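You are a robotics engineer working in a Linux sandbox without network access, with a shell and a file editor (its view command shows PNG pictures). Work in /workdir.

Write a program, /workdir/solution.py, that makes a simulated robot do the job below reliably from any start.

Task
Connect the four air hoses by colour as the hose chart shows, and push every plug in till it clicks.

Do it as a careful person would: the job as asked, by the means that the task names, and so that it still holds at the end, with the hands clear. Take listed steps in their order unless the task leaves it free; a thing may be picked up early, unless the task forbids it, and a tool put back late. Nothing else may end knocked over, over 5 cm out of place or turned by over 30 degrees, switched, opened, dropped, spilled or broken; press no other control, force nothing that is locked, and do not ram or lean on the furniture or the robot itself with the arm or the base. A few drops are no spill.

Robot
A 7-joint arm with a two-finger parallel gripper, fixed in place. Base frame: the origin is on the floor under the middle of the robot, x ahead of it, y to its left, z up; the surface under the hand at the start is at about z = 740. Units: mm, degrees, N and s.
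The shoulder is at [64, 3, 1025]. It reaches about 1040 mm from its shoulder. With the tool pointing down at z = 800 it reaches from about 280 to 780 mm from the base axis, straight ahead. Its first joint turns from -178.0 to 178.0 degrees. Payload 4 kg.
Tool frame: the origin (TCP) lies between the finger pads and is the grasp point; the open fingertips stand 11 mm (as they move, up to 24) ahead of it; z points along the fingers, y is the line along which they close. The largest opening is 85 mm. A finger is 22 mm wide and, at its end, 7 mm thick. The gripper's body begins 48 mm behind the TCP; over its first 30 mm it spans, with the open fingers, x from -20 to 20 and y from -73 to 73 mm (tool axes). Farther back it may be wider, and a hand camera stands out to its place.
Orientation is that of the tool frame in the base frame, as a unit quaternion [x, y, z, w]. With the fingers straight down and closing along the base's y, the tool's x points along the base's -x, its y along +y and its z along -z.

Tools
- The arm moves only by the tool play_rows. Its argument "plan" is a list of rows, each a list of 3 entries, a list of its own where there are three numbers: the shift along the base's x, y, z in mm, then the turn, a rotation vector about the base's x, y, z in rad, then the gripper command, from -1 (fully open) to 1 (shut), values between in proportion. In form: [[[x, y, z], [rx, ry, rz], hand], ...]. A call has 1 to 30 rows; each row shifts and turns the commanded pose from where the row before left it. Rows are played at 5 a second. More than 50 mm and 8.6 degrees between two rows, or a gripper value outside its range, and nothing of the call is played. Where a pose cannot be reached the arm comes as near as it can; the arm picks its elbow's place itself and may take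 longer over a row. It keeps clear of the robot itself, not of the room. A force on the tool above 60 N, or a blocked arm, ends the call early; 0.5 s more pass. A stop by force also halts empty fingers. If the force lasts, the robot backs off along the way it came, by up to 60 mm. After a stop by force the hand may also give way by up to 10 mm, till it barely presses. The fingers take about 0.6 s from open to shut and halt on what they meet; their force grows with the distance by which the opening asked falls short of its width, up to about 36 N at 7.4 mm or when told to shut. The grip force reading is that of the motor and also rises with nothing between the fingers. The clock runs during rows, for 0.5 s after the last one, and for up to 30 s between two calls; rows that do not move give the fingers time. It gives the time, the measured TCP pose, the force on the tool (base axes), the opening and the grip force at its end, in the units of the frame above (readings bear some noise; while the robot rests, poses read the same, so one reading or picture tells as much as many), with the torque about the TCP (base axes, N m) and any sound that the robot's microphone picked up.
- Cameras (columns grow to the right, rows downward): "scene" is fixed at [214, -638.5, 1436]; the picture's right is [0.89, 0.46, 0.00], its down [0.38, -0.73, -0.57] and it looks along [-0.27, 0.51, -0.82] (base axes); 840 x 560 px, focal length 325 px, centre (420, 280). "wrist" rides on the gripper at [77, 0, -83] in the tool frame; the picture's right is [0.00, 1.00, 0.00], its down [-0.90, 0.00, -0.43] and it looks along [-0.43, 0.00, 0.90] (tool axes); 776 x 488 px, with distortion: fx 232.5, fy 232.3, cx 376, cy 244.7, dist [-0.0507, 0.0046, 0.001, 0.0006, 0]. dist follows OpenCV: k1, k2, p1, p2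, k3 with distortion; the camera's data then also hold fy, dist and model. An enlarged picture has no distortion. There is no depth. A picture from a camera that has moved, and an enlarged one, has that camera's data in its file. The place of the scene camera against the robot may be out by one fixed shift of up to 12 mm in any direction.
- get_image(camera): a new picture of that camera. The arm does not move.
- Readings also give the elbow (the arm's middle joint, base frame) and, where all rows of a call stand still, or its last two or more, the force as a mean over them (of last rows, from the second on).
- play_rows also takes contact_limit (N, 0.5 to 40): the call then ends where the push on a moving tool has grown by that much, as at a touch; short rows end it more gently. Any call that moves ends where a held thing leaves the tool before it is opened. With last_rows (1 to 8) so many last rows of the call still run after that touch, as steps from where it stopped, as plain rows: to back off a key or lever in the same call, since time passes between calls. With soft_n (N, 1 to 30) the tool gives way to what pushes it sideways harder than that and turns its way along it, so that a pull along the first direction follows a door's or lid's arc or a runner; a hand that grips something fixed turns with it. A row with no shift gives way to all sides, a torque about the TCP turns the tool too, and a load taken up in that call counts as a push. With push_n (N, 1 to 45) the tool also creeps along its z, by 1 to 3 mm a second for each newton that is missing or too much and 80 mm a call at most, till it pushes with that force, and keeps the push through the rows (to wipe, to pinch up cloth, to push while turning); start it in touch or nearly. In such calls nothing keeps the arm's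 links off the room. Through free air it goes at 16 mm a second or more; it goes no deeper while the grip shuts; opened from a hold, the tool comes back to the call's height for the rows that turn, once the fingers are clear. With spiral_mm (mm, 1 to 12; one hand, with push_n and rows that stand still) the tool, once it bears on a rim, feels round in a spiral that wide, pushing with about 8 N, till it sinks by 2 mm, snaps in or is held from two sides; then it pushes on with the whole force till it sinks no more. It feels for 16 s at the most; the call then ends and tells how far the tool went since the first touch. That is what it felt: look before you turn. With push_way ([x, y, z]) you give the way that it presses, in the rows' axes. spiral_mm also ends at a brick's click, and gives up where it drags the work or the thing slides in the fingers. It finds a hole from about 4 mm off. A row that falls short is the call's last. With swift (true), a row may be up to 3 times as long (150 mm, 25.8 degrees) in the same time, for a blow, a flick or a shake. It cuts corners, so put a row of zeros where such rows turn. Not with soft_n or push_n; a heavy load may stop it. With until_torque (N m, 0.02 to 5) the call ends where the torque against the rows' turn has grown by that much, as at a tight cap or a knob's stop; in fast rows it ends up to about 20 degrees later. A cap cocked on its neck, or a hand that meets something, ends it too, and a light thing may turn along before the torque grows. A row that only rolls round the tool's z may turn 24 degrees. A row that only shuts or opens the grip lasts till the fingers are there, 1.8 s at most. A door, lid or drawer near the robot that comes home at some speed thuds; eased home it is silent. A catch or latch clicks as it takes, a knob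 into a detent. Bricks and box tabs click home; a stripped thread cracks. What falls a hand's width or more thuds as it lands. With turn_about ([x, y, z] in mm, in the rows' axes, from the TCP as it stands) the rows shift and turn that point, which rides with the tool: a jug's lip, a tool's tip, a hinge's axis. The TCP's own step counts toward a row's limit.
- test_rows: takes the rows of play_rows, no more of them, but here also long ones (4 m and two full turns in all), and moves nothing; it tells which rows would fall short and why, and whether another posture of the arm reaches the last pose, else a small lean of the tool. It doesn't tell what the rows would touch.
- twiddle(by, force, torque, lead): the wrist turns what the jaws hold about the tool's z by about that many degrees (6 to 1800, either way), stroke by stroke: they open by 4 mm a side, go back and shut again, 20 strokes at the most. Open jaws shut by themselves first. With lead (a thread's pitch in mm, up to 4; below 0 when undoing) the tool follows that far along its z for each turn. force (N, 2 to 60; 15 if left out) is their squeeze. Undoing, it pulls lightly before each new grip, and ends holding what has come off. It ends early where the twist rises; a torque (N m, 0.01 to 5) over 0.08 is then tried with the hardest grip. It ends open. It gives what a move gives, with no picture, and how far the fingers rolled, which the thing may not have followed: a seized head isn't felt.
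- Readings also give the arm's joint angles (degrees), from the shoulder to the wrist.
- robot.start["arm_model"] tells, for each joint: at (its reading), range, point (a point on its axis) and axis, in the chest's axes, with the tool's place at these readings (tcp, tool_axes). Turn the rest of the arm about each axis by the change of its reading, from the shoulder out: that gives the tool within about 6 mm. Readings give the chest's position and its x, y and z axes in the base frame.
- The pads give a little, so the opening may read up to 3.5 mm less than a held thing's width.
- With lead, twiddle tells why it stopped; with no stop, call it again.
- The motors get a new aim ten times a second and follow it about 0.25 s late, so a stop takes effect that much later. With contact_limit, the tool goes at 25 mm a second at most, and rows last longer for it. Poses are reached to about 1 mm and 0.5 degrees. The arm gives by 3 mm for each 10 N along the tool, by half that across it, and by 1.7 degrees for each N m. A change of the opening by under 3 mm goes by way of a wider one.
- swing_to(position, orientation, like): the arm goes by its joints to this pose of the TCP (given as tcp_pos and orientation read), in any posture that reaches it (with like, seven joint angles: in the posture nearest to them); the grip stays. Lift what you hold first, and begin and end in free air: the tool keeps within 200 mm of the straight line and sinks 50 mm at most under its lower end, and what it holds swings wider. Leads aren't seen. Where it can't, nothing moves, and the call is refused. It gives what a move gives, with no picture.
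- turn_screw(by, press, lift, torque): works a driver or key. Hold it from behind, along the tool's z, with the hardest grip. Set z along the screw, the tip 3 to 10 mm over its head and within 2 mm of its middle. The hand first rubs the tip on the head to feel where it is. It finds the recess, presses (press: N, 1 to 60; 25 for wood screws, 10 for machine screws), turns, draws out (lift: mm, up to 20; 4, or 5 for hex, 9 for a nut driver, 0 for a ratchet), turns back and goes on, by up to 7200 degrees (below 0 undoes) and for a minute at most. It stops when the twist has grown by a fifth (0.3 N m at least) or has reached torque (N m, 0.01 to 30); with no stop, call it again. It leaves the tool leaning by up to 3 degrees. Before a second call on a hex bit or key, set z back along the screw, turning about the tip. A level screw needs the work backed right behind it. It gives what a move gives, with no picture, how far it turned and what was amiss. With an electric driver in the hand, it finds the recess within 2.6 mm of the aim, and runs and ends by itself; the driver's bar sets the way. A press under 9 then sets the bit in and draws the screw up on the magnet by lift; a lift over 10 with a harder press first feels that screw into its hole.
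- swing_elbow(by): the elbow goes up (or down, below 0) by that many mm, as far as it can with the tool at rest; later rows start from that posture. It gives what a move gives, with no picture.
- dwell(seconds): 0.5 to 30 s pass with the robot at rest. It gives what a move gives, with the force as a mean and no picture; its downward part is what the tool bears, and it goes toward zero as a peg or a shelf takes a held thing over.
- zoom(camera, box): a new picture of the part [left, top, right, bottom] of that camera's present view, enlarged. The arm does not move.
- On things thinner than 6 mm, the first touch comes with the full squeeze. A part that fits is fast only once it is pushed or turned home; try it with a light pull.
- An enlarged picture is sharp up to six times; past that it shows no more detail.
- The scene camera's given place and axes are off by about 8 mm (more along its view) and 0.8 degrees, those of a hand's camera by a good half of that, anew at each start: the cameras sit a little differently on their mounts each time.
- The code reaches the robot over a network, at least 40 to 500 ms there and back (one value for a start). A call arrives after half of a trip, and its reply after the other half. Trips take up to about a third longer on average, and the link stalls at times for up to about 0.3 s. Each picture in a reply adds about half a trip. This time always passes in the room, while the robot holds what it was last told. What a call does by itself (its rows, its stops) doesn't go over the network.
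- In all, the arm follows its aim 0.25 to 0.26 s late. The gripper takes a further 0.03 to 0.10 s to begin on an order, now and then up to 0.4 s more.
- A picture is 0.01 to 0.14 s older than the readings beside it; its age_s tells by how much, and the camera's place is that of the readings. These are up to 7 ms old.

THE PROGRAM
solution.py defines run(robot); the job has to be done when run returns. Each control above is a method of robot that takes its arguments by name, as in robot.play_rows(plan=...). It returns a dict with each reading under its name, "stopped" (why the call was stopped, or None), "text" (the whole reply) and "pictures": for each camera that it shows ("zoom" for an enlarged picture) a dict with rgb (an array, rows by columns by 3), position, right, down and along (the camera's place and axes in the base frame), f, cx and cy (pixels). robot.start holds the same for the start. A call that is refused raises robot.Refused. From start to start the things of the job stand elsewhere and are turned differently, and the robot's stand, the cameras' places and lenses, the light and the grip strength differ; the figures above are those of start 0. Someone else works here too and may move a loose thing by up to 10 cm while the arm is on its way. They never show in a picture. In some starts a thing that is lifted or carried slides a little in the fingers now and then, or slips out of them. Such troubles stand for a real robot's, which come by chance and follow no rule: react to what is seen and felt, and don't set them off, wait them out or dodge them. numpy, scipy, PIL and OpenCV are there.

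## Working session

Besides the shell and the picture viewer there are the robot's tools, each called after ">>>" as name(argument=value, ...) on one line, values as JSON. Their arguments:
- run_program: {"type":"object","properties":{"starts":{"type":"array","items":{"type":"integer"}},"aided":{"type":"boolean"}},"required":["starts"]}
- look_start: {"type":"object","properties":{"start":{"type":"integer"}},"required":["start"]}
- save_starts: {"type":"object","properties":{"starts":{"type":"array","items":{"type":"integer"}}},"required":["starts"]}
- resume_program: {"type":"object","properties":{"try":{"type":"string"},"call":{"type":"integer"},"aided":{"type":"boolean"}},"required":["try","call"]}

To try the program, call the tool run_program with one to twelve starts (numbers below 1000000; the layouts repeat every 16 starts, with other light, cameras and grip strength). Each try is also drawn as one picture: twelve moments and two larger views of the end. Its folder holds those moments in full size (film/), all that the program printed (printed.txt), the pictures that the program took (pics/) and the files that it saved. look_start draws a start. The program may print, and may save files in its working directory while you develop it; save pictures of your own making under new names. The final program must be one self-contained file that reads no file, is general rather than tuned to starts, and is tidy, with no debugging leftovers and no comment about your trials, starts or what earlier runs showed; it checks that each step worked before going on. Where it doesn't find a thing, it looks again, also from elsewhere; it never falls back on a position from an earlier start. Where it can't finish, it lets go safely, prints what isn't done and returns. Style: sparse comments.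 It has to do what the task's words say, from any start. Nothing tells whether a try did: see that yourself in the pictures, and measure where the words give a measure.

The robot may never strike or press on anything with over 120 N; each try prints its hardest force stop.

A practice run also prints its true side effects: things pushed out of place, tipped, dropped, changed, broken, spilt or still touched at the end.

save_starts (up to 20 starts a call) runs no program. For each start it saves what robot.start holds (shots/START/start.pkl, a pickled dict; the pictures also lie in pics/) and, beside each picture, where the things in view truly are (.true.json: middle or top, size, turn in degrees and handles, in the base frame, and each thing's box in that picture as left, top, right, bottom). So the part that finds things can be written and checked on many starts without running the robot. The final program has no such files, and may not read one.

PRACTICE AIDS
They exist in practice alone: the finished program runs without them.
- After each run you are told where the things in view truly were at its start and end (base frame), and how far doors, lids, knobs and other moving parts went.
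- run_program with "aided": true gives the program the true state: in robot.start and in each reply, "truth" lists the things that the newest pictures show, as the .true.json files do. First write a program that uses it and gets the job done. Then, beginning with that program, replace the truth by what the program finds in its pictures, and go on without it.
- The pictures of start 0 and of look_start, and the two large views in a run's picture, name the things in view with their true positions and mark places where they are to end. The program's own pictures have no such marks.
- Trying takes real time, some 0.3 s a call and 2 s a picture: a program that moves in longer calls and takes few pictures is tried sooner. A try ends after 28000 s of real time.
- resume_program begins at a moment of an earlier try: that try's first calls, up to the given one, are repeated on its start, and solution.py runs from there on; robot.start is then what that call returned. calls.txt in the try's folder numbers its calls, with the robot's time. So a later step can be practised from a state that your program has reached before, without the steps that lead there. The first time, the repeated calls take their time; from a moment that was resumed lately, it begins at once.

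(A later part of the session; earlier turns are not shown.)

View /workdir/dev/t1.png

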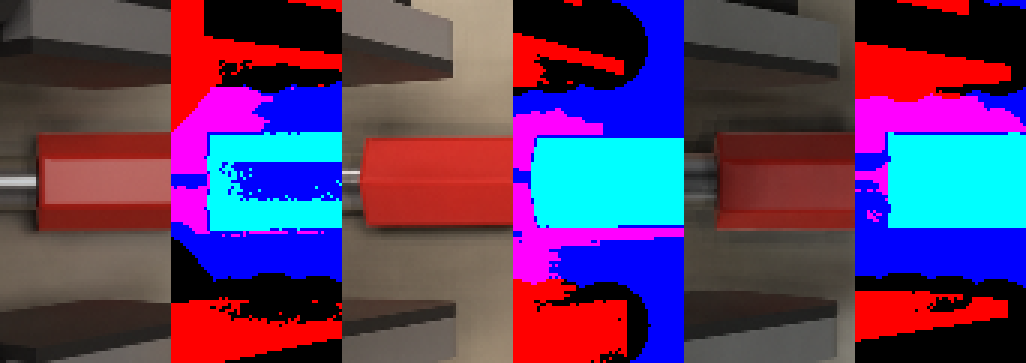

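View /workdir/dev/t.png

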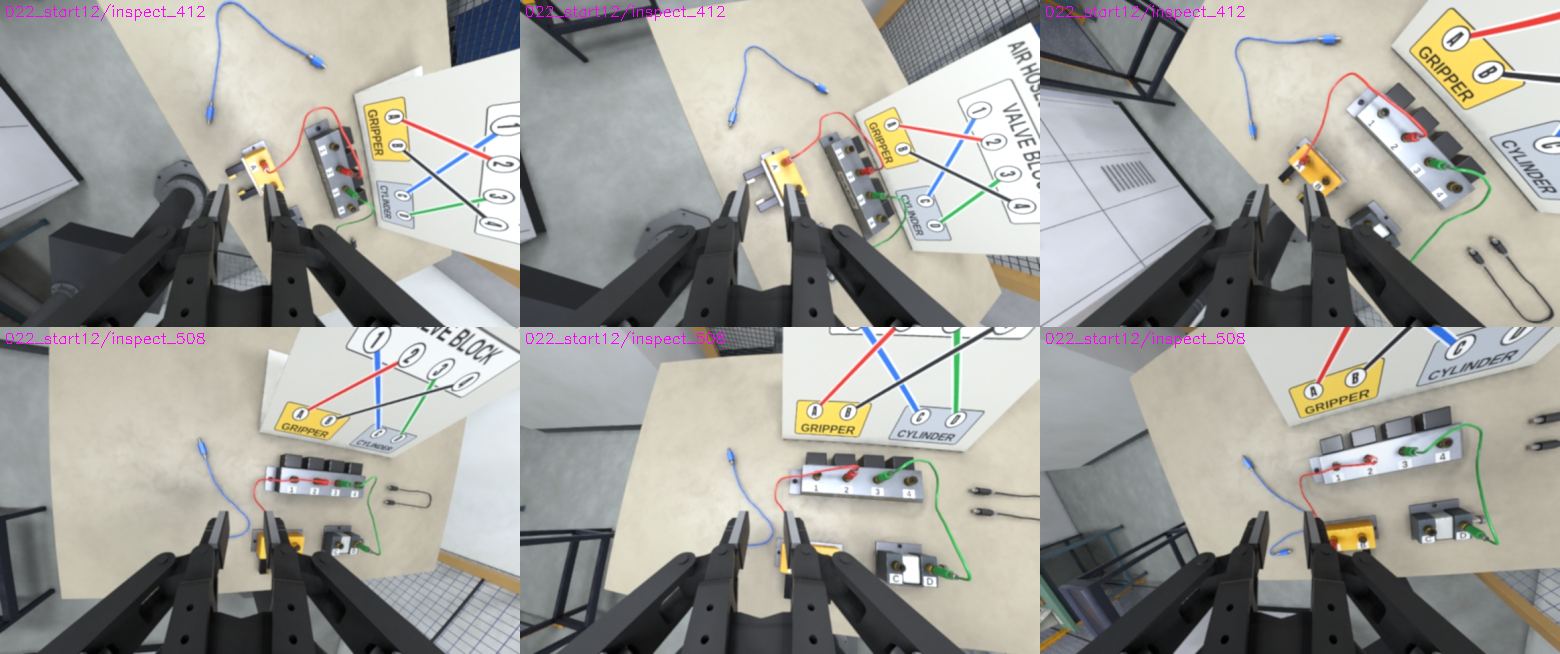

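```bash
cd /workdir && ls && wc -l src/*.py dev/*.py && cat src/a_core.py
```

```text
dev
pics
runs
shots
solution.py
src
start0
   409 src/a_core.py
   265 src/b_move.py
   324 src/c_survey.py
   284 src/d_sight.py
   328 src/e_plan.py
   504 src/f_work.py
    35 dev/base.py
    29 dev/brief.py
    14 dev/build.py
    53 dev/debug.py
    46 dev/ex.py
    19 dev/fin.py
    35 dev/geo.py
    14 dev/hov.py
    73 dev/kin.py
    24 dev/lay.py
    11 dev/mont.py
    11 dev/pk.py
    18 dev/run_survey.py
     4 dev/snap.py
  2167 dev/sol.py
    30 dev/t1.py
    11 dev/t10.py
    13 dev/t11.py
    55 dev/t2.py
    69 dev/t3.py
    12 dev/t4.py
    14 dev/t5.py
    21 dev/t6.py
    15 dev/t7.py
    15 dev/t8.py
    17 dev/t9.py
     9 dev/tile.py
    13 dev/top.py
    16 dev/tz.py
    13 dev/x.py
    26 dev/x_low.py
    29 dev/x_pull.py
    15 dev/zt.py
  5060 total
"""Connect four air hoses as the hose chart shows and click every plug home."""
import functools
import itertools
from collections import namedtuple

import cv2
import numpy as np
from PIL import Image, ImageDraw, ImageFont
from scipy import ndimage
from scipy.optimize import least_squares, linear_sum_assignment
from scipy.sparse.csgraph import connected_components, dijkstra
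from scipy.spatial import cKDTree
from scipy.spatial.transform import Rotation as Rot

UP = np.array([0., 0., 1.])
COLOURS = ("red", "green", "blue", "black")
VALVE, GRIPPER, CYLINDER = "1234", "AB", "CD"

# Sizes of the parts in mm. A plug's place is the middle of its hexagon.
TABLE_GUESS = 740.
PORT_HEIGHT, BLOCK_HEIGHT, PORT_PITCH, LABEL_OFFSET = 56.5, 42.5, 60., 25.
HEX_FLAT, HEX_CORNER, HEX_HALF = 7., 8.08, 12.
SLEEVE_RADIUS, SLEEVE_FOOT, COLLAR_RADIUS, COLLAR_FOOT = 8.8, 15., 7.7, 2.5
NOSE_RADIUS, NOSE_END, FERRULE_RADIUS, FERRULE_END = 4., 24., 4.5, -22.
CHART_WIDTH, CHART_HEIGHT, CHART_LEAN = 420., 305., np.radians(29)
CHART_CIRCLES = np.array([[x, 214.] for x in (-102, -34, 34, 102)]
                         + [[x, 74.] for x in (-142, -74, 68, 136)])
# Boxes round the middle of a block's ports: left, right, front, back, height.
BLOCK_BOXES = {
    VALVE: [(-119, 119, -36, 22, 43), (-112, 112, 20, 52, 40), (-146, 146, -35, 28, 5)],
    GRIPPER: [(-55, 55, -41, 20, 43), (-42, 42, -88, -40, 34), (-71, 71, -35, 27, 5)],
    CYLINDER: [(-47, 47, -34, 20, 43), (46, 77, -12, 8, 32), (-47, 47, -46, 38, 5)],
}
FINGER_TIP, FINGER_HALF = 24., 11.
CAMERA = np.array([77., 0., -83.])
CAMERA_AXES = np.array([[0, -0.903, -0.429], [1, 0, 0], [0, -0.429, 0.903]])
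CAMERA_AIM = np.array([-0.32, 0., 0.947])
SEATED, HOVER, TETHER, TAUT, ARCH, IN_THE_OPEN = 12., 22., 340., 250., 225., 85.
PLUG_WIDTHS, HOSE_WIDTHS = (11.5, 17.3), (0.9, 10.)
SURE, LIKELY, PROUD = 0.6, 0.5, 1.

Pose = namedtuple("Pose", "p R")
# With a `lead`, it stands for a place on the hose that many mm behind the plug.
Plug = namedtuple("Plug", "centre axis roll score free lead", defaults=(0., 0., UP, 0.))
Way = namedtuple("Way", "cost poses postures approach")
Move = namedtuple("Move", "cost plug hold opening end easy twist port way", defaults=(0., None, None))


class Trouble(Exception):
    """A step did not work out."""


def unit(v):
    v = np.asarray(v, float)
    return v / np.sqrt((v * v).sum(-1, keepdims=True) + 1e-18)


def dist(a, b):
    return np.linalg.norm(np.subtract(a, b), axis=-1)


def flat(v):
    return np.asarray(v, float) * [1, 1, 0]


def heading(deg):
    a = np.radians(deg)
    return np.stack([np.cos(a), np.sin(a), np.zeros_like(a)], -1)


def bearing(v):
    return np.degrees(np.arctan2(v[..., 1], v[..., 0]))


def wrap(deg):
    return (deg + 180) % 360 - 180


def angle_between(a, b):
    return np.degrees(np.arccos(np.clip(np.sum(unit(a) * unit(b), -1), -1, 1)))


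def ramp(x, low, high):
    return np.clip((x - low) / (high - low), 0, 1)


def frame(z, x):
    z = unit(z)
    x = unit(x - z * (z @ x))
    return np.column_stack([x, np.cross(z, x), z])


def aimed(yaw, tilt):
    """Axes whose z leans by `tilt` from straight down towards the heading `yaw`; y is level."""
    s, c = np.sin(np.radians(tilt)), np.cos(np.radians(tilt))
    return frame(heading(yaw) * s - UP * c, heading(yaw) * c + UP * s)


def aim_of(R):
    yaw = bearing(np.cross(UP, R[:, 1]))
    return yaw, np.degrees(np.arctan2(R[:, 2] @ heading(yaw), -R[2, 2]))


def turn(axis, deg):
    return Rot.from_rotvec(unit(axis) * np.radians(deg)).as_matrix()


def plane_turn(angle, i, j):
    m = np.zeros(np.shape(angle) + (3, 3))
    m[..., 3 - i - j, 3 - i - j] = 1
    m[..., i, i] = m[..., j, j] = np.cos(angle)
    m[..., j, i], m[..., i, j] = np.sin(angle), -np.sin(angle)
    return m


def rz(angle):
    return plane_turn(angle, 0, 1)


def ry(angle):
    return plane_turn(angle, 2, 0)


def rotation_between(Ra, Rb):
    return Rot.from_matrix(Rb @ Ra.T).as_rotvec()


def between(a, b, step=35., degrees=10.):
    """Poses on the straight way from a (left out) to b."""
    w = rotation_between(a.R, b.R)
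    n = int(max(dist(a.p, b.p) / step, np.degrees(np.linalg.norm(w)) / degrees)) + 1
    return [Pose(a.p + (b.p - a.p) * t, Rot.from_rotvec(w * t).as_matrix() @ a.R)
            for t in np.arange(1, n + 1) / n]


def steps(length, step=40.):
    n = int(length / step) + 1
    return np.arange(1, n + 1) / n


def shifted(pose, by):
    return Pose(pose.p + by, pose.R)


def sample(image, uv):
    uv = np.clip(uv, -1e4, 1e4).astype(np.float32)
    return cv2.remap(image, uv[..., 0], uv[..., 1], cv2.INTER_LINEAR)


def grid(origin, right, up, half_w, half_h, step):
    """Points of a plane, laid out as a picture."""
    a = np.arange(-half_w, half_w + step / 2, step)[None, :, None]
    b = np.arange(half_h, -half_h - step / 2, -step)[:, None, None]
    return origin + a * right + b * up


class View:
    """A picture with its camera; `mount` corrects how the camera sits on the hand."""

    def __init__(self, picture, hand=None, mount=np.zeros(6)):
        self.picture, self.hand, self.rgb = picture, hand, picture["rgb"]
        axes = np.column_stack([picture[k] for k in ("right", "down", "along")])
        self.pos = picture["position"] + axes @ mount[:3]
        self.axes = axes @ Rot.from_rotvec(mount[3:]).as_matrix()
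        self.f = np.array([picture["f"], picture.get("fy", picture["f"])])
        self.centre = np.array([picture["cx"], picture["cy"]])
        self.dist = picture.get("dist")

    def remounted(self, mount):
        return View(self.picture, self.hand, mount)

    def depth(self, points):
        return (points - self.pos) @ self.axes[:, 2]

    def scale(self, points):
        return self.f[0] / np.maximum(self.depth(points), 1)

    def project(self, points):
        c = (points - self.pos) @ self.axes
        xy = c[..., :2] / np.maximum(c[..., 2:], 1e-3)
        if self.dist is not None:
            k1, k2, p1, p2, k3 = self.dist
            x, y = xy[..., 0], xy[..., 1]
            r = np.minimum(x * x + y * y, 9)
            xy = np.stack([x * k + 2 * p1 * x * y + p2 * (r + 2 * x * x),
                           y * k + 2 * p2 * x * y + p1 * (r + 2 * y * y)], -1)
        return xy * self.f + self.centre

    def rays(self, uv):
        xy = (uv - self.centre) / self.f
        if self.dist is not None and len(xy):
            xy = cv2.undistortPoints(xy[:, None], np.eye(3), np.array(self.dist))[:, 0]
        return unit(np.column_stack([xy, np.ones(len(xy))]) @ self.axes.T)

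    def cut(self, points):
        return sample(self.rgb, self.project(points))

    def unhidden(self, boxes=()):
        """Mask of the pixels that neither the hand nor the given boxes cover."""
        mask = np.ones(self.rgb.shape[:2], np.uint8)
        c = (self.hand[:, :3] - self.pos) @ self.axes
        balls = self.hand[(c[:, 2] > self.hand[:, 3]) & (c[:, 2] > 0.4 * np.linalg.norm(c, axis=1))]
        for uv, r in zip(self.project(balls[:, :3]), self.scale(balls[:, :3]) * balls[:, 3]):
            cv2.circle(mask, (int(uv[0]), int(uv[1])), int(1.15 * r + 1 + self.f[0] / 80), 0, -1)
        for centre, axes, half in boxes:
            points = centre + (np.array(list(itertools.product(np.linspace(-1, 1, 7), repeat=3))) * (half + 2)) @ axes.T
            points = points[self.depth(points) > 0.35 * dist(points, self.pos)]
            if len(points):
                cv2.fillConvexPoly(mask, cv2.convexHull(self.project(points).astype(np.int32)), 0)
        return mask

    def sees(self, points, boxes=()):
        ahead = self.depth(points) > 0.35 * dist(points, self.pos)
        return (sample(self.unhidden(boxes), self.project(points)) > 0) & ahead


class Arm:
    """The arm as shoulder, elbow and wrist; exact enough to choose postures."""

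    SWIVELS = np.arange(-90, 91, 10.)

    def __init__(self, start):
        model = start["arm_model"]
        points = np.array(model["point"]) + start["chest position"]
        self.shoulder = np.array([points[0, 0], points[0, 1], points[1, 2]])
        self.upper, self.fore = dist(points[3], points[1]), dist(points[5], points[3])
        self.hand = dist(model["tcp"], model["point"][5])
        self.low, self.high = np.array(model["range"]).T
        self.low[3] = 16

    def forward(self, q):
        q = np.radians(q)
        a = rz(q[..., 0]) @ ry(q[..., 1])
        b = a @ rz(-q[..., 2]) @ ry(q[..., 3])
        c = b @ rz(-q[..., 4]) @ ry(q[..., 5]) @ rz(np.pi - q[..., 6])
        elbow = self.shoulder + self.upper * a[..., 2]
        wrist = elbow + self.fore * b[..., 2]
        return Pose(wrist + self.hand * c[..., 2], c), elbow, wrist

    def inverse(self, pose):
        """Postures that reach the pose, and how awkward each is."""
        d = pose.p - self.hand * pose.R[:, 2] - self.shoulder
        span = np.linalg.norm(d)
        bend = (span ** 2 - self.upper ** 2 - self.fore ** 2) / (2 * self.upper * self.fore)
        if abs(bend) >= 1:
            return np.zeros((0, 7)), np.zeros(0)
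        d = d / span
        side = unit(np.cross(UP, d))
        swivel = np.radians(self.SWIVELS)[:, None]
        out = np.cos(swivel) * np.cross(d, side) + np.sin(swivel) * side
        c = (span ** 2 + self.upper ** 2 - self.fore ** 2) / (2 * span * self.upper)
        u = c * d + np.sqrt(1 - c * c) * out
        q1, q2 = np.arctan2(u[:, 1], u[:, 0]), np.arccos(u[:, 2])
        a = rz(q1) @ ry(q2)
        f = np.einsum("nij,ni->nj", a, span * d - self.upper * u)
        q3, q4 = -np.arctan2(f[:, 1], f[:, 0]), np.full(len(u), np.arccos(bend))
        m = (a @ rz(-q3) @ ry(q4)).transpose(0, 2, 1) @ pose.R
        q5, q6 = -np.arctan2(m[:, 1, 2], m[:, 0, 2]), np.arccos(np.clip(m[:, 2, 2], -1, 1))
        q7 = np.pi - np.arctan2(m[:, 2, 1], -m[:, 2, 0])
        q = np.degrees(np.column_stack([q1, q2, q3, q4, q5, q6, q7]))
        q = wrap(np.vstack([q, q * [1, 1, 1, 1, 1, -1, 1] + [0, 0, 0, 0, 180, 0, 180]]))
        slack = np.minimum(q - self.low, self.high - q).min(1)
        cost = ((np.tile(self.SWIVELS, 2) / 55) ** 2 + 2 * ramp(slack, 22, 5)
                + 2 * ramp(abs(q[:, 5]), 25, 5) + 2 * ramp(abs(q[:, 2]), 90, 130))
        return q[slack > 5], cost[slack > 5]

    def reachable(self, pose):
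        """The pose, moved in or out if the wrist would be too far or too near."""
        d = pose.p - self.hand * pose.R[:, 2] - self.shoulder
        span = np.clip(np.linalg.norm(d), 285, self.upper + self.fore - 18)
        return shifted(pose, unit(flat(d)) * np.sqrt(max(span ** 2 - d[2] ** 2, 0)) - flat(d))

    def links(self, q):
        _, elbow, wrist = self.forward(q)
        parts = [self.shoulder + (elbow - self.shoulder) * t for t in (0.7, 1)]
        parts += [elbow + (wrist - elbow) * t for t in (0.25, 0.5, 0.75)]
        centres = np.stack(parts, -2)
        return np.concatenate([centres, np.full(centres.shape[:-1] + (1,), 58.)], -1)


N_TIPS = 24


@functools.lru_cache(64)
def hand_model(width):
    """Spheres (x, y, z, radius) in the tool frame; the first N_TIPS are the pads."""
    y = width / 2
    balls = [(x, s * (y + 3.5), z, 3.5)
             for s in (-1, 1) for x in (-7.5, 0, 7.5) for z in (20.5, 12, 3, -7)]
    for s in (-1, 1):
        balls += [(0, s * (y + 8), 6, 8), (0, s * (y + 10), -6, 10), (0, s * (y + 8), -24, 18),
                  (0, s * (y + 24), -24, 14), (0, s * (0.55 * y + 40), -44, 16),
                  (0, s * (0.25 * y + 51), -66, 16), (0, s * 24, -46, 19), (0, s * 26, -78, 22),
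                  (-42, s * 12, -95, 15), (-42, s * 12, -112, 15),
                  (81, s * 9, -96, 19), (61, s * 30, -153, 19)]
    balls += [(0, 0, -66, 21), (52, 0, -113, 9), (61, 0, -153, 19), (0, 0, -122, 40),
              (0, 0, -165, 41), (0, 0, -210, 41), (0, 0, -255, 46), (0, 0, -310, 54)]
    return np.array(balls, float)


def plug_model(centre, axis):
    return np.array([[*(centre + s * axis), r]
                     for s, r in ((20, 4.5), (7, 8.3), (0, 8.3), (-7, 8.3), (-18, 5))])


def placed(balls, pose):
    centres = np.einsum("...ij,nj->...ni", pose.R, balls[:, :3]) + pose.p[..., None, :]
    return np.concatenate([centres, np.broadcast_to(balls[:, 3:], centres.shape[:-1] + (1,))], -1)


def stacked(poses):
    return Pose(np.array([q.p for q in poses]), np.array([q.R for q in poses]))


class World:
    """What is known of the bench, for keeping clear of it."""

    def __init__(self, shoulder):
        self.shoulder, self.table = shoulder, TABLE_GUESS
        self.ports, self.seated, self.traces, self.boxes, self.chart_boxes = {}, {}, {}, [], []
        self.chart = self.middle = self.right = self.back = self.hoses = None

    def set_ports(self, ports, back):
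        self.ports = ports
        self.middle = np.mean(list(ports.values()), 0)
        self.table = self.middle[2] - PORT_HEIGHT
        self.back, self.right = back, np.cross(back, UP)
        self.boxes = []
        for names, boxes in BLOCK_BOXES.items():
            row = np.array([ports[n] for n in names])
            right = unit(flat(row[-1] - row[0]))
            axes = frame(UP, right * np.sign(right @ self.right))
            foot = row.mean(0) - PORT_HEIGHT * UP
            for x0, x1, y0, y1, h in boxes:
                self.boxes.append((foot + axes @ [(x0 + x1) / 2, (y0 + y1) / 2, h / 2], axes,
                                   np.array([x1 - x0, y1 - y0, h]) / 2))

    def set_chart(self, chart):
        self.chart = foot, right, up = chart
        self.chart_boxes = [
            (foot + up * CHART_HEIGHT / 2, frame(up, right), np.array([CHART_WIDTH / 2 + 8, 9, CHART_HEIGHT / 2 + 8])),
            (foot + np.cross(UP, right) * 115 + UP * 30, frame(UP, right), np.array([CHART_WIDTH / 2 + 8, 85, 30]))]

    def gap(self, balls, table=True, skip=None):
        """Distance of each sphere from the hard things, but for the port `skip`."""
        p = balls[..., :3].reshape(-1, 3)
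        posts = np.array([[*self.shoulder + 60 * UP, 70]] + [
            [*top[:2], top[2] + 40 * (name in self.seated), 9.5] for name, top in self.ports.items() if name != skip])
        out = np.hypot(p[:, :1] - posts[:, 0], p[:, 1:2] - posts[:, 1]) - posts[:, 3]
        d = np.hypot(np.maximum(out, 0), np.maximum(p[:, 2:] - posts[:, 2], 0)).min(1)
        if self.boxes:
            centres, axes, halves = (np.array(v) for v in zip(*self.boxes, *self.chart_boxes))
            e = abs((p - centres[:, None]) @ axes) - halves[:, None]
            outside = np.maximum(e, 0)
            inside = np.minimum(np.maximum(np.maximum(e[..., 0], e[..., 1]), e[..., 2]), 0)
            d = np.minimum(d, (np.sqrt(np.einsum("bni,bni->bn", outside, outside)) + inside).min(0))
        if table:
            d = np.minimum(d, p[:, 2] - self.table)
        return d.reshape(balls.shape[:-1]) - balls[..., 3]

    def plug_in(self, name, colour):
        """Note a seated plug; a finished hose counts as an upright arch till it is seen again."""
        other = self.anchor(colour)
        self.seated[name] = colour
        if other is not None:
            t = np.linspace(0, np.pi, 60)[:, None]
            span = flat(self.ports[name] - other)
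            self.traces[colour] = other + span * (1 - np.cos(t)) / 2 + UP * (ARCH - 34) * np.sin(t)

    def room_at(self, point):
        return float(self.gap(np.r_[point, 0], table=False))

    def floor_under(self, point, reach):
        """The height of the table or of the highest block within reach of a place."""
        return max([self.table] + [centre[2] + half[2] for centre, axes, half in self.boxes
                                   if (abs((point - centre) @ axes) < half + reach)[:2].all()])

    def hemmed_in(self, plugs):
        """The plugs, the one with the least room round it first."""
        return sorted(plugs, key=lambda plug: self.room_at(plug.centre))

    def outward(self, place):
        return self.right * (1 if (place - self.middle) @ self.right > 0 else -1)

    def anchor(self, colour):
        """Where the hose leaves its seated plug, if it has one."""
        tops = [self.ports[name] + (SEATED - FERRULE_END) * UP for name, c in self.seated.items() if c == colour]
        return tops[0] if tops else None

    def hose_gap(self, balls):
        if self.hoses is None:
            return np.full(balls.shape[:-1], 1e3)
        return np.minimum(self.hoses.query(balls[..., :3], distance_upper_bound=120)[0], 120) - balls[..., 3]

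    def mind_hoses(self, colour=None, plug=None):
        """Choose the traced hoses to keep clear of: all but one colour, or all but one plug of it."""
        parts = [np.zeros((0, 3))] + [p for c, p in self.traces.items() if c != colour]
        if plug is not None and colour in self.traces:
            own, reach = self.traces[colour], 30 if plug.lead else 17
            along = np.clip((own - plug.centre) @ plug.axis, -reach, reach)
            parts.append(own[dist(own, plug.centre + along[:, None] * plug.axis) > (18 if plug.lead else 12)])
        points = np.vstack(parts)
        self.hoses = cKDTree(points) if len(points) else None

    def top_near(self, place, reach):
        """The height of the highest hose or block within reach of a place."""
        points = np.vstack([self.middle] + list(self.traces.values()))
        return max(points[dist(flat(points), flat(place)) < reach, 2].max(initial=0), self.middle[2] + 35)
```

```bash
cd /workdir && cat src/b_move.py src/c_survey.py
```

```text
class Mover:
    """Moves the arm, works the fingers and takes pictures."""

    def __init__(self, robot):
        self.robot, self.start, self.state = robot, robot.start, robot.start
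        self.arm = Arm(robot.start)
        self.world = World(self.arm.shoulder)
        self.opening = robot.start["width"]
        self.mount = np.zeros(6)
        self.sounds = []

    @property
    def pose(self):
        return Pose(np.array(self.state["tcp_pos"]), Rot.from_quat(self.state["orientation"]).as_matrix())

    @property
    def joints(self):
        return np.array(self.state["joint angles"])

    @property
    def width(self):
        return self.state["width"]

    @property
    def force(self):
        return np.array(self.state["contact_force"])

    def call(self, control, **arguments):
        try:
            reply = getattr(self.robot, control)(**arguments)
        except self.robot.Refused as refusal:
            trace(control, arguments, {"refused": refusal})  # dbg
            raise Trouble(f"{control} was refused: {refusal}") from None
        if "heard" in reply:
            self.sounds.append(str(reply["heard"]))
        if "tcp_pos" in reply:
            self.state = reply
        trace(control, arguments, reply)  # dbg
        return reply

    def row(self, shift=(0, 0, 0), rotation=(0, 0, 0)):
        return [[float(v) for v in shift], [float(v) for v in rotation],
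                float(np.clip(1 - 2 * self.opening / 85, -1, 1))]

    def grip(self, opening):
        self.opening = opening
        self.call("play_rows", plan=[self.row()] * 2)

    def glide(self, poses, limit=None, step=40.):
        """Go straight from pose to pose; false if something stopped the arm."""
        rows, last = [], self.pose
        for goal in poses:
            for pose in between(last, goal, step, 7.):
                rows.append(self.row(pose.p - last.p, rotation_between(last.R, pose.R)))
                last = pose
        options = {} if limit is None else {"contact_limit": limit}
        for i in range(0, len(rows), 30):
            reply = self.call("play_rows", plan=rows[i:i + 30], **options)
            if reply["stopped"] or "out of reach" in reply["text"]:
                return False
        return True

    def trim(self, pose, tolerance):
        for _ in range(2):
            if dist(self.pose.p, pose.p) > tolerance:
                self.glide([pose], 4)

    def settle(self, pose):
        """Make up the last few millimetres to a pose; the joints do that more exactly than rows."""
        self.trim(pose, 4)
        if 0.5 < dist(self.pose.p, pose.p) < 6:
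            try:
                self.swing(pose, self.joints)
            except Trouble:
                self.trim(pose, 1.5)

    def swing(self, pose, q):
        reply = self.call("swing_to", position=[float(v) for v in pose.p], like=[float(v) for v in q],
                          orientation=[float(v) for v in Rot.from_matrix(pose.R).as_quat()])
        if reply["stopped"]:
            raise Trouble(f"the arm was stopped: {reply['stopped']}")

    def postures(self, pose):
        q, cost = self.arm.inverse(pose)
        if len(q):
            links = self.arm.links(q)
            keep = self.world.gap(links).min(1) > 15
            keep &= (links[:, 1, :3] - self.arm.shoulder) @ unit(flat(pose.p - self.arm.shoulder)) > -60
            q, cost = q[keep], cost[keep]
        return q, cost

    def track(self, poses, start, pull=1.):
        """The cheapest smooth run of postures along the poses, with its cost; None if there is none."""
        layers, total = [], None
        for pose in poses:
            q, cost = self.postures(pose)
            if not len(q):
                return None
            if total is None:
                total, parent = cost + pull * abs(q - start).max(1) / 60, None
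            else:
                change = q[:, None] - layers[-1][0]
                steps = total + (change ** 2).sum(2) / 1500 + 1e4 * (abs(change).max(2) > 38)
                total, parent = steps.min(1) + cost * 4 / len(poses), steps.argmin(1)
            layers.append((q, parent))
            if total.min() >= 1e4:
                return None
        i, run = total.argmin(), []
        for q, parent in reversed(layers):
            run.append(q[i])
            i = None if parent is None else parent[i]
        return run[::-1], total.min()

    def follow(self, poses, run, tries=1):
        """Glide along tracked poses, putting the elbow back where it strays; returns how many were passed.

        After a touch it goes on, up to `tries` times in all, unless something keeps pulling.
        """
        done = 0
        while done < len(poses) and tries:
            part = poses[done:done + 4]
            if self.glide(part, 4):
                done += len(part)
                if run and done < len(poses) and abs(self.joints - run[done - 1]).max() > 25:
                    self.mend_posture(part[-1], run[done - 1])
            else:
                note("stopped", self.state["stopped"], self.force, self.width)  # dbg
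                done += int(np.argmin([dist(self.pose.p, pose.p) for pose in part]))
                tries -= 1
                if np.linalg.norm(self.force) > 3 or self.width < 0.5:
                    break
        return done

    def mend_posture(self, pose, q):
        if self.swing_margin(self.joints, q, hoses=False) > 0:
            try:
                self.swing(pose, q)
            except Trouble:
                pass

    def pursue(self, poses, tries):
        """Follow poses for which no postures were planned; true if the last is reached."""
        run = self.track(poses, self.joints, 6)
        return self.follow(poses, run and run[0], tries) == len(poses)

    def swing_margin(self, a, b, hoses=True):
        """How much room is to spare when the joints go evenly from a to b."""
        q = np.linspace(a, b, int(abs(b - a).max() / 3) + 2)
        pose = self.arm.forward(q)[0]
        hand = placed(hand_model(self.width), pose)
        balls = np.concatenate([hand, self.arm.links(q)], 1)
        room = self.world.gap(balls).min(1)
        if hoses:
            room = np.minimum(room, self.world.hose_gap(balls).min(1) + 8)
        if self.world.chart is None:
            room = np.minimum(room, (hand[..., 2] - hand[..., 3]).min(1) - self.world.table - 245)
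        moved = np.minimum(dist(pose.p, pose.p[0]), dist(pose.p, pose.p[-1]))
        need = np.minimum(min(room[0], room[-1]) - 4 + 0.15 * moved, 28)
        return (room - need).min()

    def route(self, goal, q):
        """Postures by way of which the arm gets to q through free air."""
        def raised(pose, near, height):
            if height == 0:
                return [near]
            for inward in (0, 70, 140):
                pull = unit(flat(self.arm.shoulder - pose.p))
                options, cost = self.postures(shifted(pose, UP * height + pull * inward))
                if len(options):
                    return [near, options[(abs(options - near).max(1) / 25 + cost).argmin()]]
            return None

        best, heights = None, (0, 70, 150, 260)
        for h0, h1 in sorted(itertools.product(heights, heights), key=sum):
            out, back = raised(self.pose, self.joints, h0), raised(goal, q, h1)
            if out is None or back is None:
                continue
            way = out + back[::-1]
            legs = list(zip(way, way[1:]))
            margin = min(self.swing_margin(a, b) for a, b in legs)
            if margin > 0:
                return way
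            hard = min(self.swing_margin(a, b, hoses=False) for a, b in legs)
            margin += 10 * min(hard, 0)
            if hard > -8 and (best is None or margin > best[0]):
                best = margin, way
        if best is None:
            raise Trouble("no free way for the arm")
        return best[1]

    def travel(self, goal, q):
        way = self.route(goal, q)
        stops = []
        for a, b in zip(way, way[1:]):
            stops += list(np.linspace(a, b, int(abs(b - a).max() / 75) + 2)[1:])
        for stop in stops[:-1]:
            self.swing(self.arm.forward(stop)[0], stop)
        self.swing(goal, q)

    def go_to_any(self, choices):
        """Travel to the handiest of the (pose, cost) choices that has room."""
        ranked = []
        for pose, extra in sorted(choices, key=lambda choice: choice[1]):
            if len(ranked) >= 120:
                break
            q, cost = self.postures(pose)
            if not len(q):
                continue
            hand = placed(hand_model(self.width), pose)
            if self.world.gap(hand).min() < 35 or self.world.hose_gap(hand).min() < 25:
                continue
            cost = cost + extra + abs(q - self.joints).max(1) / 45
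            ranked.append((cost.min(), pose, q[cost.argmin()]))
        for _, pose, q in sorted(ranked, key=lambda r: r[0])[:8]:
            try:
                return self.travel(pose, q)
            except Trouble as trouble:
                note("travel:", trouble)  # dbg
                continue
        raise Trouble("no free place to look from")

    def look_at(self, target, distances, way=-UP, facing=None, floor=0., show=None):
        """Put the camera where it sees the target along `way`, the fingers above `floor`.

        It is turned so that the hand hides few of the points `show`.
        """
        choices = []
        for k, distance in enumerate(distances):
            for lean, side in [(0, 0)] + [(12, s) for s in range(0, 360, 90)]:
                sight = turn(heading(side), lean) @ unit(way)
                eye = target - sight * distance
                for yaw in range(0, 360, 20):
                    R = frame(sight, heading(yaw)) @ frame(CAMERA_AIM, np.array([1., 0, 0])).T
                    place = eye - R @ CAMERA
                    pose = self.arm.reachable(Pose(np.r_[place[:2], max(place[2], floor)], R))
                    wrong = dist(pose.p, place) / 12 + (0 if facing is None else abs(wrap(yaw - facing)) / 10)
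                    if show is not None:
                        x, y, z = (((show - pose.p) @ R - CAMERA) @ CAMERA_AXES).T
                        hidden = (y > 0.06 * z + 0.75 * np.maximum(abs(x) - 0.3 * z, 0)) | (abs(y) > 0.9 * z)
                        wrong += 8 * np.mean(hidden | (abs(x) > 1.35 * z))
                    choices.append((pose, 1.5 * k + lean / 10 + wrong))
        self.go_to_any(choices)

    def view(self, reply):
        picture = next(iter(reply["pictures"].values()))
        return View(picture, placed(hand_model(self.width), self.pose), self.mount)

    def picture(self):
        return self.view(self.call("get_image", camera="wrist"))

    def zoom(self, points, margin):
        """An enlarged picture of the points with `margin` mm round them."""
        start = Pose(np.array(self.start["tcp_pos"]), Rot.from_quat(self.start["orientation"]).as_matrix())
        points = np.atleast_2d(points)
        then = (points - self.pose.p) @ self.pose.R @ start.R.T + start.p
        lens = View(self.start["pictures"]["wrist"], None, self.mount)
        uv, pad = lens.project(then), margin * lens.scale(then)[:, None]
        size = np.array(lens.rgb.shape[1::-1])
        low, high = np.clip((uv - pad).min(0), 0, size), np.clip((uv + pad).max(0), 0, size)
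        half = size / 2 * np.clip(((high - low) / size).max(), 1 / 6.5, 1)
        middle = np.clip((low + high) / 2, half, size - half)
        box = [int(v) for v in np.r_[middle - half, middle + half]]
        return self.view(self.call("zoom", camera="wrist", box=box))


def edge_tensor(rgb, sigma):
    f = cv2.GaussianBlur(np.log(rgb.astype(np.float32) + 12), (0, 0), sigma)
    gx, gy = cv2.Sobel(f, -1, 1, 0) / 8, cv2.Sobel(f, -1, 0, 1) / 8
    return np.dstack([(gx * gx - gy * gy).mean(2), (2 * gx * gy).mean(2), (gx * gx + gy * gy).mean(2)])


def ring_map(rgb, step, radii=(4.4, 7.7), blur=0.6, spread=0.5, faint=0.02):
    """How well the edges round each pixel follow circles of these radii (mm)."""
    t = edge_tensor(rgb, blur / step)
    strength = t[..., 2] + (faint * step) ** 2
    reach = int((max(radii) + 3 * spread) / step)
    x, y = np.meshgrid(*[np.arange(-reach, reach + 1) * step] * 2)
    w = sum(np.exp(-0.5 * ((np.hypot(x, y) - r) / spread) ** 2) / r for r in radii)
    w, a = w / w.sum(), 2 * np.arctan2(y, x)
    return (cv2.filter2D(t[..., 0] / strength, -1, (w * np.cos(a)).astype(np.float32))
            + cv2.filter2D(t[..., 1] / strength, -1, (w * np.sin(a)).astype(np.float32)))


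def peaks(score, size, least):
    rows, cols = np.nonzero((score == ndimage.maximum_filter(score, size)) & (score > least))
    order = np.argsort(-score[rows, cols])
    return rows[order], cols[order]


def yellowness(rgb):
    r, g, b = np.moveaxis(rgb.astype(np.float32) + 8, -1, 0)
    return ramp((g - b) / g, 0.28, 0.42) * (g > 0.55 * r) * (r > 0.95 * g) * (r > 110)


def excess(rgb, colour):
    r, g, b = np.moveaxis(rgb.astype(np.float32) + 8, -1, 0)
    if colour == "red":
        return (r - np.maximum(g, b) - 1.5 * np.maximum(g - b, 0)) / r
    if colour == "green":
        return (g - np.maximum(r, b)) / g + 0.06
    return (b - np.maximum(r, g)) / b - 0.02


def colourness(rgb, colour, dark=80.):
    """From 0 to 1, how much each pixel has the colour; `dark` is the brightest black."""
    if colour != "black":
        return ramp(excess(rgb, colour), 0.14, 0.28)
    top, low = rgb.max(-1).astype(np.float32) + 8, rgb.min(-1).astype(np.float32) + 8
    return ramp(top, 1.25 * dark, 0.85 * dark) * ramp((top - low) / (top + 20), 0.35, 0.22)


def glyph(mask):
    """The ink of a label, cropped and brought to one size."""
    rows, cols = np.nonzero(mask > 0.5)
    if len(rows) < 8:
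        return np.zeros(24 * 24)
    crop = mask[rows.min():rows.max() + 1, cols.min():cols.max() + 1].astype(np.float32)
    crop = cv2.GaussianBlur(cv2.resize(crop, (24, 24), interpolation=cv2.INTER_AREA), (0, 0), 1.2)
    return unit((crop - crop.mean()).ravel())


def read_labels(patches, letters):
    """Give each patch one of the letters; also returns the mean likeness."""
    font, models, seen = ImageFont.load_default(60), [], []
    for letter in letters:
        sheet = Image.new("L", (90, 90))
        ImageDraw.Draw(sheet).text((20, 8), letter, 255, font, stroke_width=2)
        models.append(glyph(np.array(sheet) / 255))
    for patch in patches:
        grey = patch.astype(np.float32).mean(2)
        ink = ramp(grey, np.percentile(grey, 75), np.percentile(grey, 3) - 1)
        parts, _ = ndimage.label(ink > 0.45)
        h, w = parts.shape
        core = np.bincount(parts[h // 4:-h // 4, w // 4:-w // 4].ravel(), minlength=2)
        seen.append(glyph(ink * ndimage.binary_dilation(parts == 1 + core[1:].argmax(), iterations=2)))
    likeness = np.array(seen) @ np.array(models).T
    rows, cols = linear_sum_assignment(-likeness)
    return [letters[c] for c in cols], likeness[rows, cols].mean()


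def yellow_spots(view, shoulder):
    """Places that may be the yellow gripper block, the nearest first."""
    points = grid(flat(shoulder) + UP * (TABLE_GUESS + 35), heading(0), heading(90), 1000, 1000, 4.)
    mask = (yellowness(view.cut(points)) > 0.5) & view.sees(points)
    parts, count = ndimage.label(ndimage.binary_opening(ndimage.binary_closing(mask), iterations=2))
    spots = []
    for k in range(1, count + 1):
        blob = points[parts == k]
        if 1200 < 16 * len(blob) < 22000 and np.ptp(blob, axis=0).max() < 230:
            spots.append(blob.mean(0))
    spots = [s for s in spots if dist(flat(s), flat(shoulder)) > 250]
    return sorted(spots, key=lambda s: dist(s, shoulder))


def find_ports(view, near):
    """The eight ports by name and the way in which their labels stand, or None."""
    points = grid(flat(near) + UP * (TABLE_GUESS + PORT_HEIGHT), heading(0), heading(90), 340, 340, 0.6)
    rgb = view.cut(points)
    score = ring_map(rgb, 0.6) * view.sees(points)
    rows, cols = peaks(score, 15, 0.42)
    rings, worth = points[rows[:40], cols[:40]], score[rows[:40], cols[:40]]

    def label_patch(ring, back):
        middle = ring - back * LABEL_OFFSET - UP * (PORT_HEIGHT - BLOCK_HEIGHT)
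        return view.cut(grid(middle, np.cross(back, UP), back, 9.5, 9, 0.3))

    def yellow(ring):
        return yellowness(view.cut(ring - 14 * UP + 17 * heading(np.arange(0, 360, 20.))[None])).mean()

    quads, pairs = [], []
    for i, j in itertools.combinations(range(len(rings)), 2):
        span = dist(rings[i], rings[j])
        if abs(span - PORT_PITCH) < 4:
            pairs.append([i, j])
        if abs(span - 3 * PORT_PITCH) < 10:
            gaps = [dist(rings, rings[i] + (rings[j] - rings[i]) * t) for t in (0, 1 / 3, 2 / 3, 1)]
            if max(g.min() for g in gaps) < 3.5:
                quads.append([g.argmin() for g in gaps])
    if not quads:
        return None
    quad = max(quads, key=lambda q: worth[q].sum())
    along = unit(rings[quad[-1]] - rings[quad[0]])
    readings = []
    for back in (np.cross(UP, along), np.cross(along, UP)):
        names, likeness = read_labels([label_patch(rings[i], back) for i in quad], VALVE)
        readings.append((likeness, names, back))
    likeness, names, back = max(readings, key=lambda r: r[0])
    note("valve labels", names, [round(float(r[0]), 2) for r in readings], worth[quad].round(2))  # dbg
    if likeness < 0.45:
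        return None
    ports = dict(zip(names, rings[quad]))
    pairs = [p for p in pairs if abs((rings[p[0]] - rings[quad[0]]) @ back) > 70
             and abs(unit(rings[p[1]] - rings[p[0]]) @ along) > 0.8]
    for letters in (GRIPPER, CYLINDER):
        options = []
        for pair in pairs:
            if (yellow(rings[pair[0]]) + yellow(rings[pair[1]]) > 0.5) == (letters == GRIPPER):
                way = np.cross(UP, unit(rings[pair[1]] - rings[pair[0]]))
                way *= np.sign(way @ back)
                names, likeness = read_labels([label_patch(rings[i], way) for i in pair], letters)
                if likeness > 0.45:
                    options.append((likeness + worth[pair].mean(), names, pair))
        if not options:
            return None
        _, names, pair = max(options, key=lambda o: o[0])
        note("labels", names, [round(float(o[0]), 2) for o in options], worth[pair].round(2))  # dbg
        ports.update(zip(names, rings[pair]))
    return ports, back


def chart_frame(foot, yaw):
    back = heading(yaw)
    return foot, np.cross(back, UP), back * np.sin(CHART_LEAN) + UP * np.cos(CHART_LEAN)


def chart_points(chart, xy):
    foot, right, up = (np.asarray(v)[..., None, :] for v in chart)
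    return foot + xy[:, :1] * right + xy[:, 1:] * up


def find_chart(view, world):
    """The chart's foot and axes, found by its eight circles, or None."""
    foot = np.mean([world.ports[n] for n in VALVE], 0) - UP * PORT_HEIGHT + world.back * 100
    yaw = bearing(world.back)
    for spread, reach in ((1.6, (260, 130, 36)), (0.9, (14, 24, 5)), (0.7, (4, 6, 1.5))):
        origin, right, up = chart_frame(foot, yaw)
        points = grid(origin + up * 150, right, up, 460, 230, 1.)
        score = ring_map(view.cut(points), 1., (16.,), 1.0, spread) * view.sees(points)
        score = cv2.GaussianBlur(cv2.dilate(score, np.ones((3, 3))), (0, 0), spread)
        counts = (105, 27, 25) if spread > 1 else (15, 13, 11)
        u, v, w = (a.ravel() for a in np.meshgrid(*[np.linspace(-r, r, n) for r, n in zip(reach, counts)]))
        feet = foot + u[:, None] * right + v[:, None] * heading(yaw)
        rays = chart_points(chart_frame(feet, yaw + w), CHART_CIRCLES) - view.pos
        normal = np.cross(right, up)
        hits = view.pos - points[0, 0] + rays * (((origin - view.pos) @ normal) / (rays @ normal))[..., None]
        uv = np.stack([hits @ right, -hits @ up], -1)
        worth = np.concatenate([sample(score, part) for part in np.array_split(uv, 8)])
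        best = worth.mean(1).argmax()
        foot, yaw = feet[best], yaw + w[best]
    note("chart", foot, yaw, worth[best].round(2))  # dbg
    return chart_frame(foot, yaw) if worth[best].min() > 0.3 else None


def read_chart(view, chart):
    """For each colour the valve port and the other port that its line joins, or None."""
    _, right, up = chart
    circles = chart_points(chart, CHART_CIRCLES)
    patches = [view.cut(grid(c, right, up, 10.5, 12.5, 0.4)) for c in circles]
    upper, sure_upper = read_labels(patches[:4], VALVE)
    lower, sure_lower = read_labels(patches[4:], GRIPPER + CYLINDER)
    paper = np.median(view.cut(grid(circles.mean(0), right, up, 150, 40, 5.)).max(2))
    share = np.zeros((4, 4, 4))
    for i, j in itertools.product(range(4), range(4)):
        line = view.cut(np.linspace(circles[i], circles[4 + j], 50)[None, 7:-7])
        share[:, i, j] = [colourness(line, colour, 0.5 * paper).mean() for colour in COLOURS]
    ends = [np.unravel_index(s.argmax(), s.shape) for s in share]
    note("chart read", upper, lower, round(sure_upper, 2), round(sure_lower, 2), np.sort(share.reshape(4, -1))[:, -2:].round(2).tolist())  # dbg
    if (min(sure_upper, sure_lower) < 0.45 or share.max((1, 2)).min() < 0.55
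            or any(len(set(side)) < 4 for side in zip(*ends))):
        return None
    return {colour: (upper[i], lower[j]) for colour, (i, j) in zip(COLOURS, ends)}


def centre_ring(view, guess, reach):
    """The pixel at which the port near `guess` shows, or None."""
    points = grid(guess, heading(0), heading(90), reach + 10, reach + 10, 0.2)
    if unit(view.pos - guess)[2] < 0.72 or not view.sees(guess + 11 * heading(np.arange(0, 360, 45.))[None]).all():
        return None
    score = ring_map(view.cut(points), 0.2, blur=0.35, spread=0.45, faint=0.05)[50:-50, 50:-50]
    if score.max() < 0.42:
        return None
    top = score >= 0.96 * score.max()
    return view.project(points[50:-50, 50:-50][top].mean(0))


def calibrate(views, ports):
    """Fit the camera's mount and the ports' places to views from several sides."""
    names = sorted(ports)
    neighbours = [(names.index(a), names.index(b)) for a, b in
                  itertools.combinations(names, 2) if abs(dist(ports[a], ports[b]) - PORT_PITCH) < 6]
    x = np.r_[np.zeros(6), np.ravel([ports[n] for n in names])]

    def misfit(x):
        places = x[6:].reshape(-1, 3)
        mounted = [v.remounted(x[:6]) for v in views]
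        shown = [v.project(places) for v in mounted]
        return np.concatenate([(shown[i][j] - uv) / mounted[i].scale(places[j]) for i, j, uv in seen] + [
            x[:3] / 60, x[3:6] / 0.1, 2 * (places[:, 2] - places[:, 2].mean()),
            [3 * (dist(places[a], places[b]) - PORT_PITCH) for a, b in neighbours]])

    for reach in (20, 7, 3, 2):
        seen = []
        for i, view in enumerate(views):
            for j, place in enumerate(x[6:].reshape(-1, 3)):
                uv = centre_ring(view.remounted(x[:6]), place, reach)
                if uv is not None:
                    seen.append((i, j, uv))
        fit = least_squares(misfit, x, loss="cauchy" if reach < 10 else "soft_l1",
                            f_scale=reach / 10, x_scale="jac", max_nfev=60)
        x = fit.x
    errors = np.linalg.norm(fit.fun[:2 * len(seen)].reshape(-1, 2), axis=1)
    counts = np.bincount([j for (_, j, _), e in zip(seen, errors) if e < 0.8], minlength=len(names))
    doubt = np.sqrt(np.diag(np.linalg.pinv(fit.jac.T @ fit.jac)))[:3].max()
    note("calibration", x[:3], np.degrees(x[3:6]), "z", x[8], "err", np.percentile(errors, [50, 90, 100]), counts, doubt)  # dbg
    good = counts.min() >= 2 and np.median(errors) < 0.45 and doubt < 6
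    return x[:6], dict(zip(names, x[6:].reshape(-1, 3))), good


def find_bench(mover):
    """Look round from above till all ports are found."""
    world, shoulder = mover.world, mover.arm.shoulder
    high = TABLE_GUESS + 300
    if mover.pose.p[2] < high:
        mover.glide([shifted(mover.pose, UP * (high - mover.pose.p[2]))])
    ahead = bearing(mover.pose.p - shoulder)
    for swing in (0, 35, -35, 70, -70, 110, -110):
        out = heading(ahead + swing)
        R = frame(out * 0.25 - UP, out)
        try:
            mover.go_to_any([(Pose(flat(shoulder) + out * reach + UP * (high + 45), R), k)
                             for k, reach in enumerate((450, 490, 530))])
            spots = yellow_spots(mover.picture(), shoulder)
            for aside in (80, 80, -40, 20):
                if not spots:
                    break
                out = unit(flat(spots[0] - shoulder))
                aim = spots[0] + out * 45 + np.cross(out, UP) * aside
                mover.look_at(aim, (370, 410), -UP + 0.1 * out, bearing(out), high)
                corners = grid(aim, np.cross(out, UP), out, 200, 150, 100.).reshape(-1, 3)
                found = find_ports(mover.zoom(corners, 20), aim)
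                if found:
                    return world.set_ports(*found)
                spots = yellow_spots(mover.picture(), shoulder)
        except Trouble as trouble:
            note("find_bench:", trouble)  # dbg
            continue
    raise Trouble("the valve block, the gripper and the cylinder were not found")


def study_chart(mover):
    world = mover.world
    valve = np.mean([world.ports[n] for n in VALVE], 0)
    for aside, distance in ((0, 400), (-130, 430), (130, 430), (0, 480)):
        aim = valve + world.back * 170 + UP * 70 + world.right * aside
        try:
            mover.look_at(aim, (distance, distance - 40, distance + 40), world.back * 0.75 - UP * 0.66,
                          bearing(world.back), world.table + 290)
        except Trouble:
            continue
        view = mover.zoom(np.array([aim - world.right * 300, aim + world.right * 300]), 70)
        chart = find_chart(view, world)
        links = chart and read_chart(view, chart)
        if links:
            world.set_chart(chart)
            return view, links
    raise Trouble("the hose chart could not be read")


def measure_ports(mover):
    world, views = mover.world, []
    rows = [np.array([world.ports[n] for n in names]) for names in (VALVE, GRIPPER + CYLINDER)]
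    ahead = bearing(world.middle - mover.arm.shoulder)
    stations = [(0, 0, 0, 250), (-75, 0.4, 0, 240), (-130, 0, 0.1, 330), (75, -0.4, 0, 240), (130, 0, 0.1, 250),
                (30, 0, 0.3, 300), (-40, -0.3, 0, 300), (100, 0.3, 0, 300), (-100, 0, 0, 230)]
    for k, (yaw, sideways, onward, distance) in enumerate(stations):
        way = -UP + world.right * sideways + world.back * onward
        try:
            mover.look_at(world.middle, (distance, distance + 40, distance + 80), way, ahead + yaw)
        except Trouble:
            continue
        mover.call("dwell", seconds=0.5)
        views += [mover.zoom(row, 28) for row in rows]
        if k >= 4:
            mover.mount, ports, good = calibrate(views, world.ports)
            if good:
                return world.set_ports(ports, world.back)
    raise Trouble("the ports could not be measured")


def survey(mover):
    """Find and measure the ports and the chart; returns what the chart asks for."""
    find_bench(mover)
    view, links = study_chart(mover)
    measure_ports(mover)
    world = mover.world
    world.set_chart(find_chart(view.remounted(mover.mount), world) or world.chart)
    return links
```

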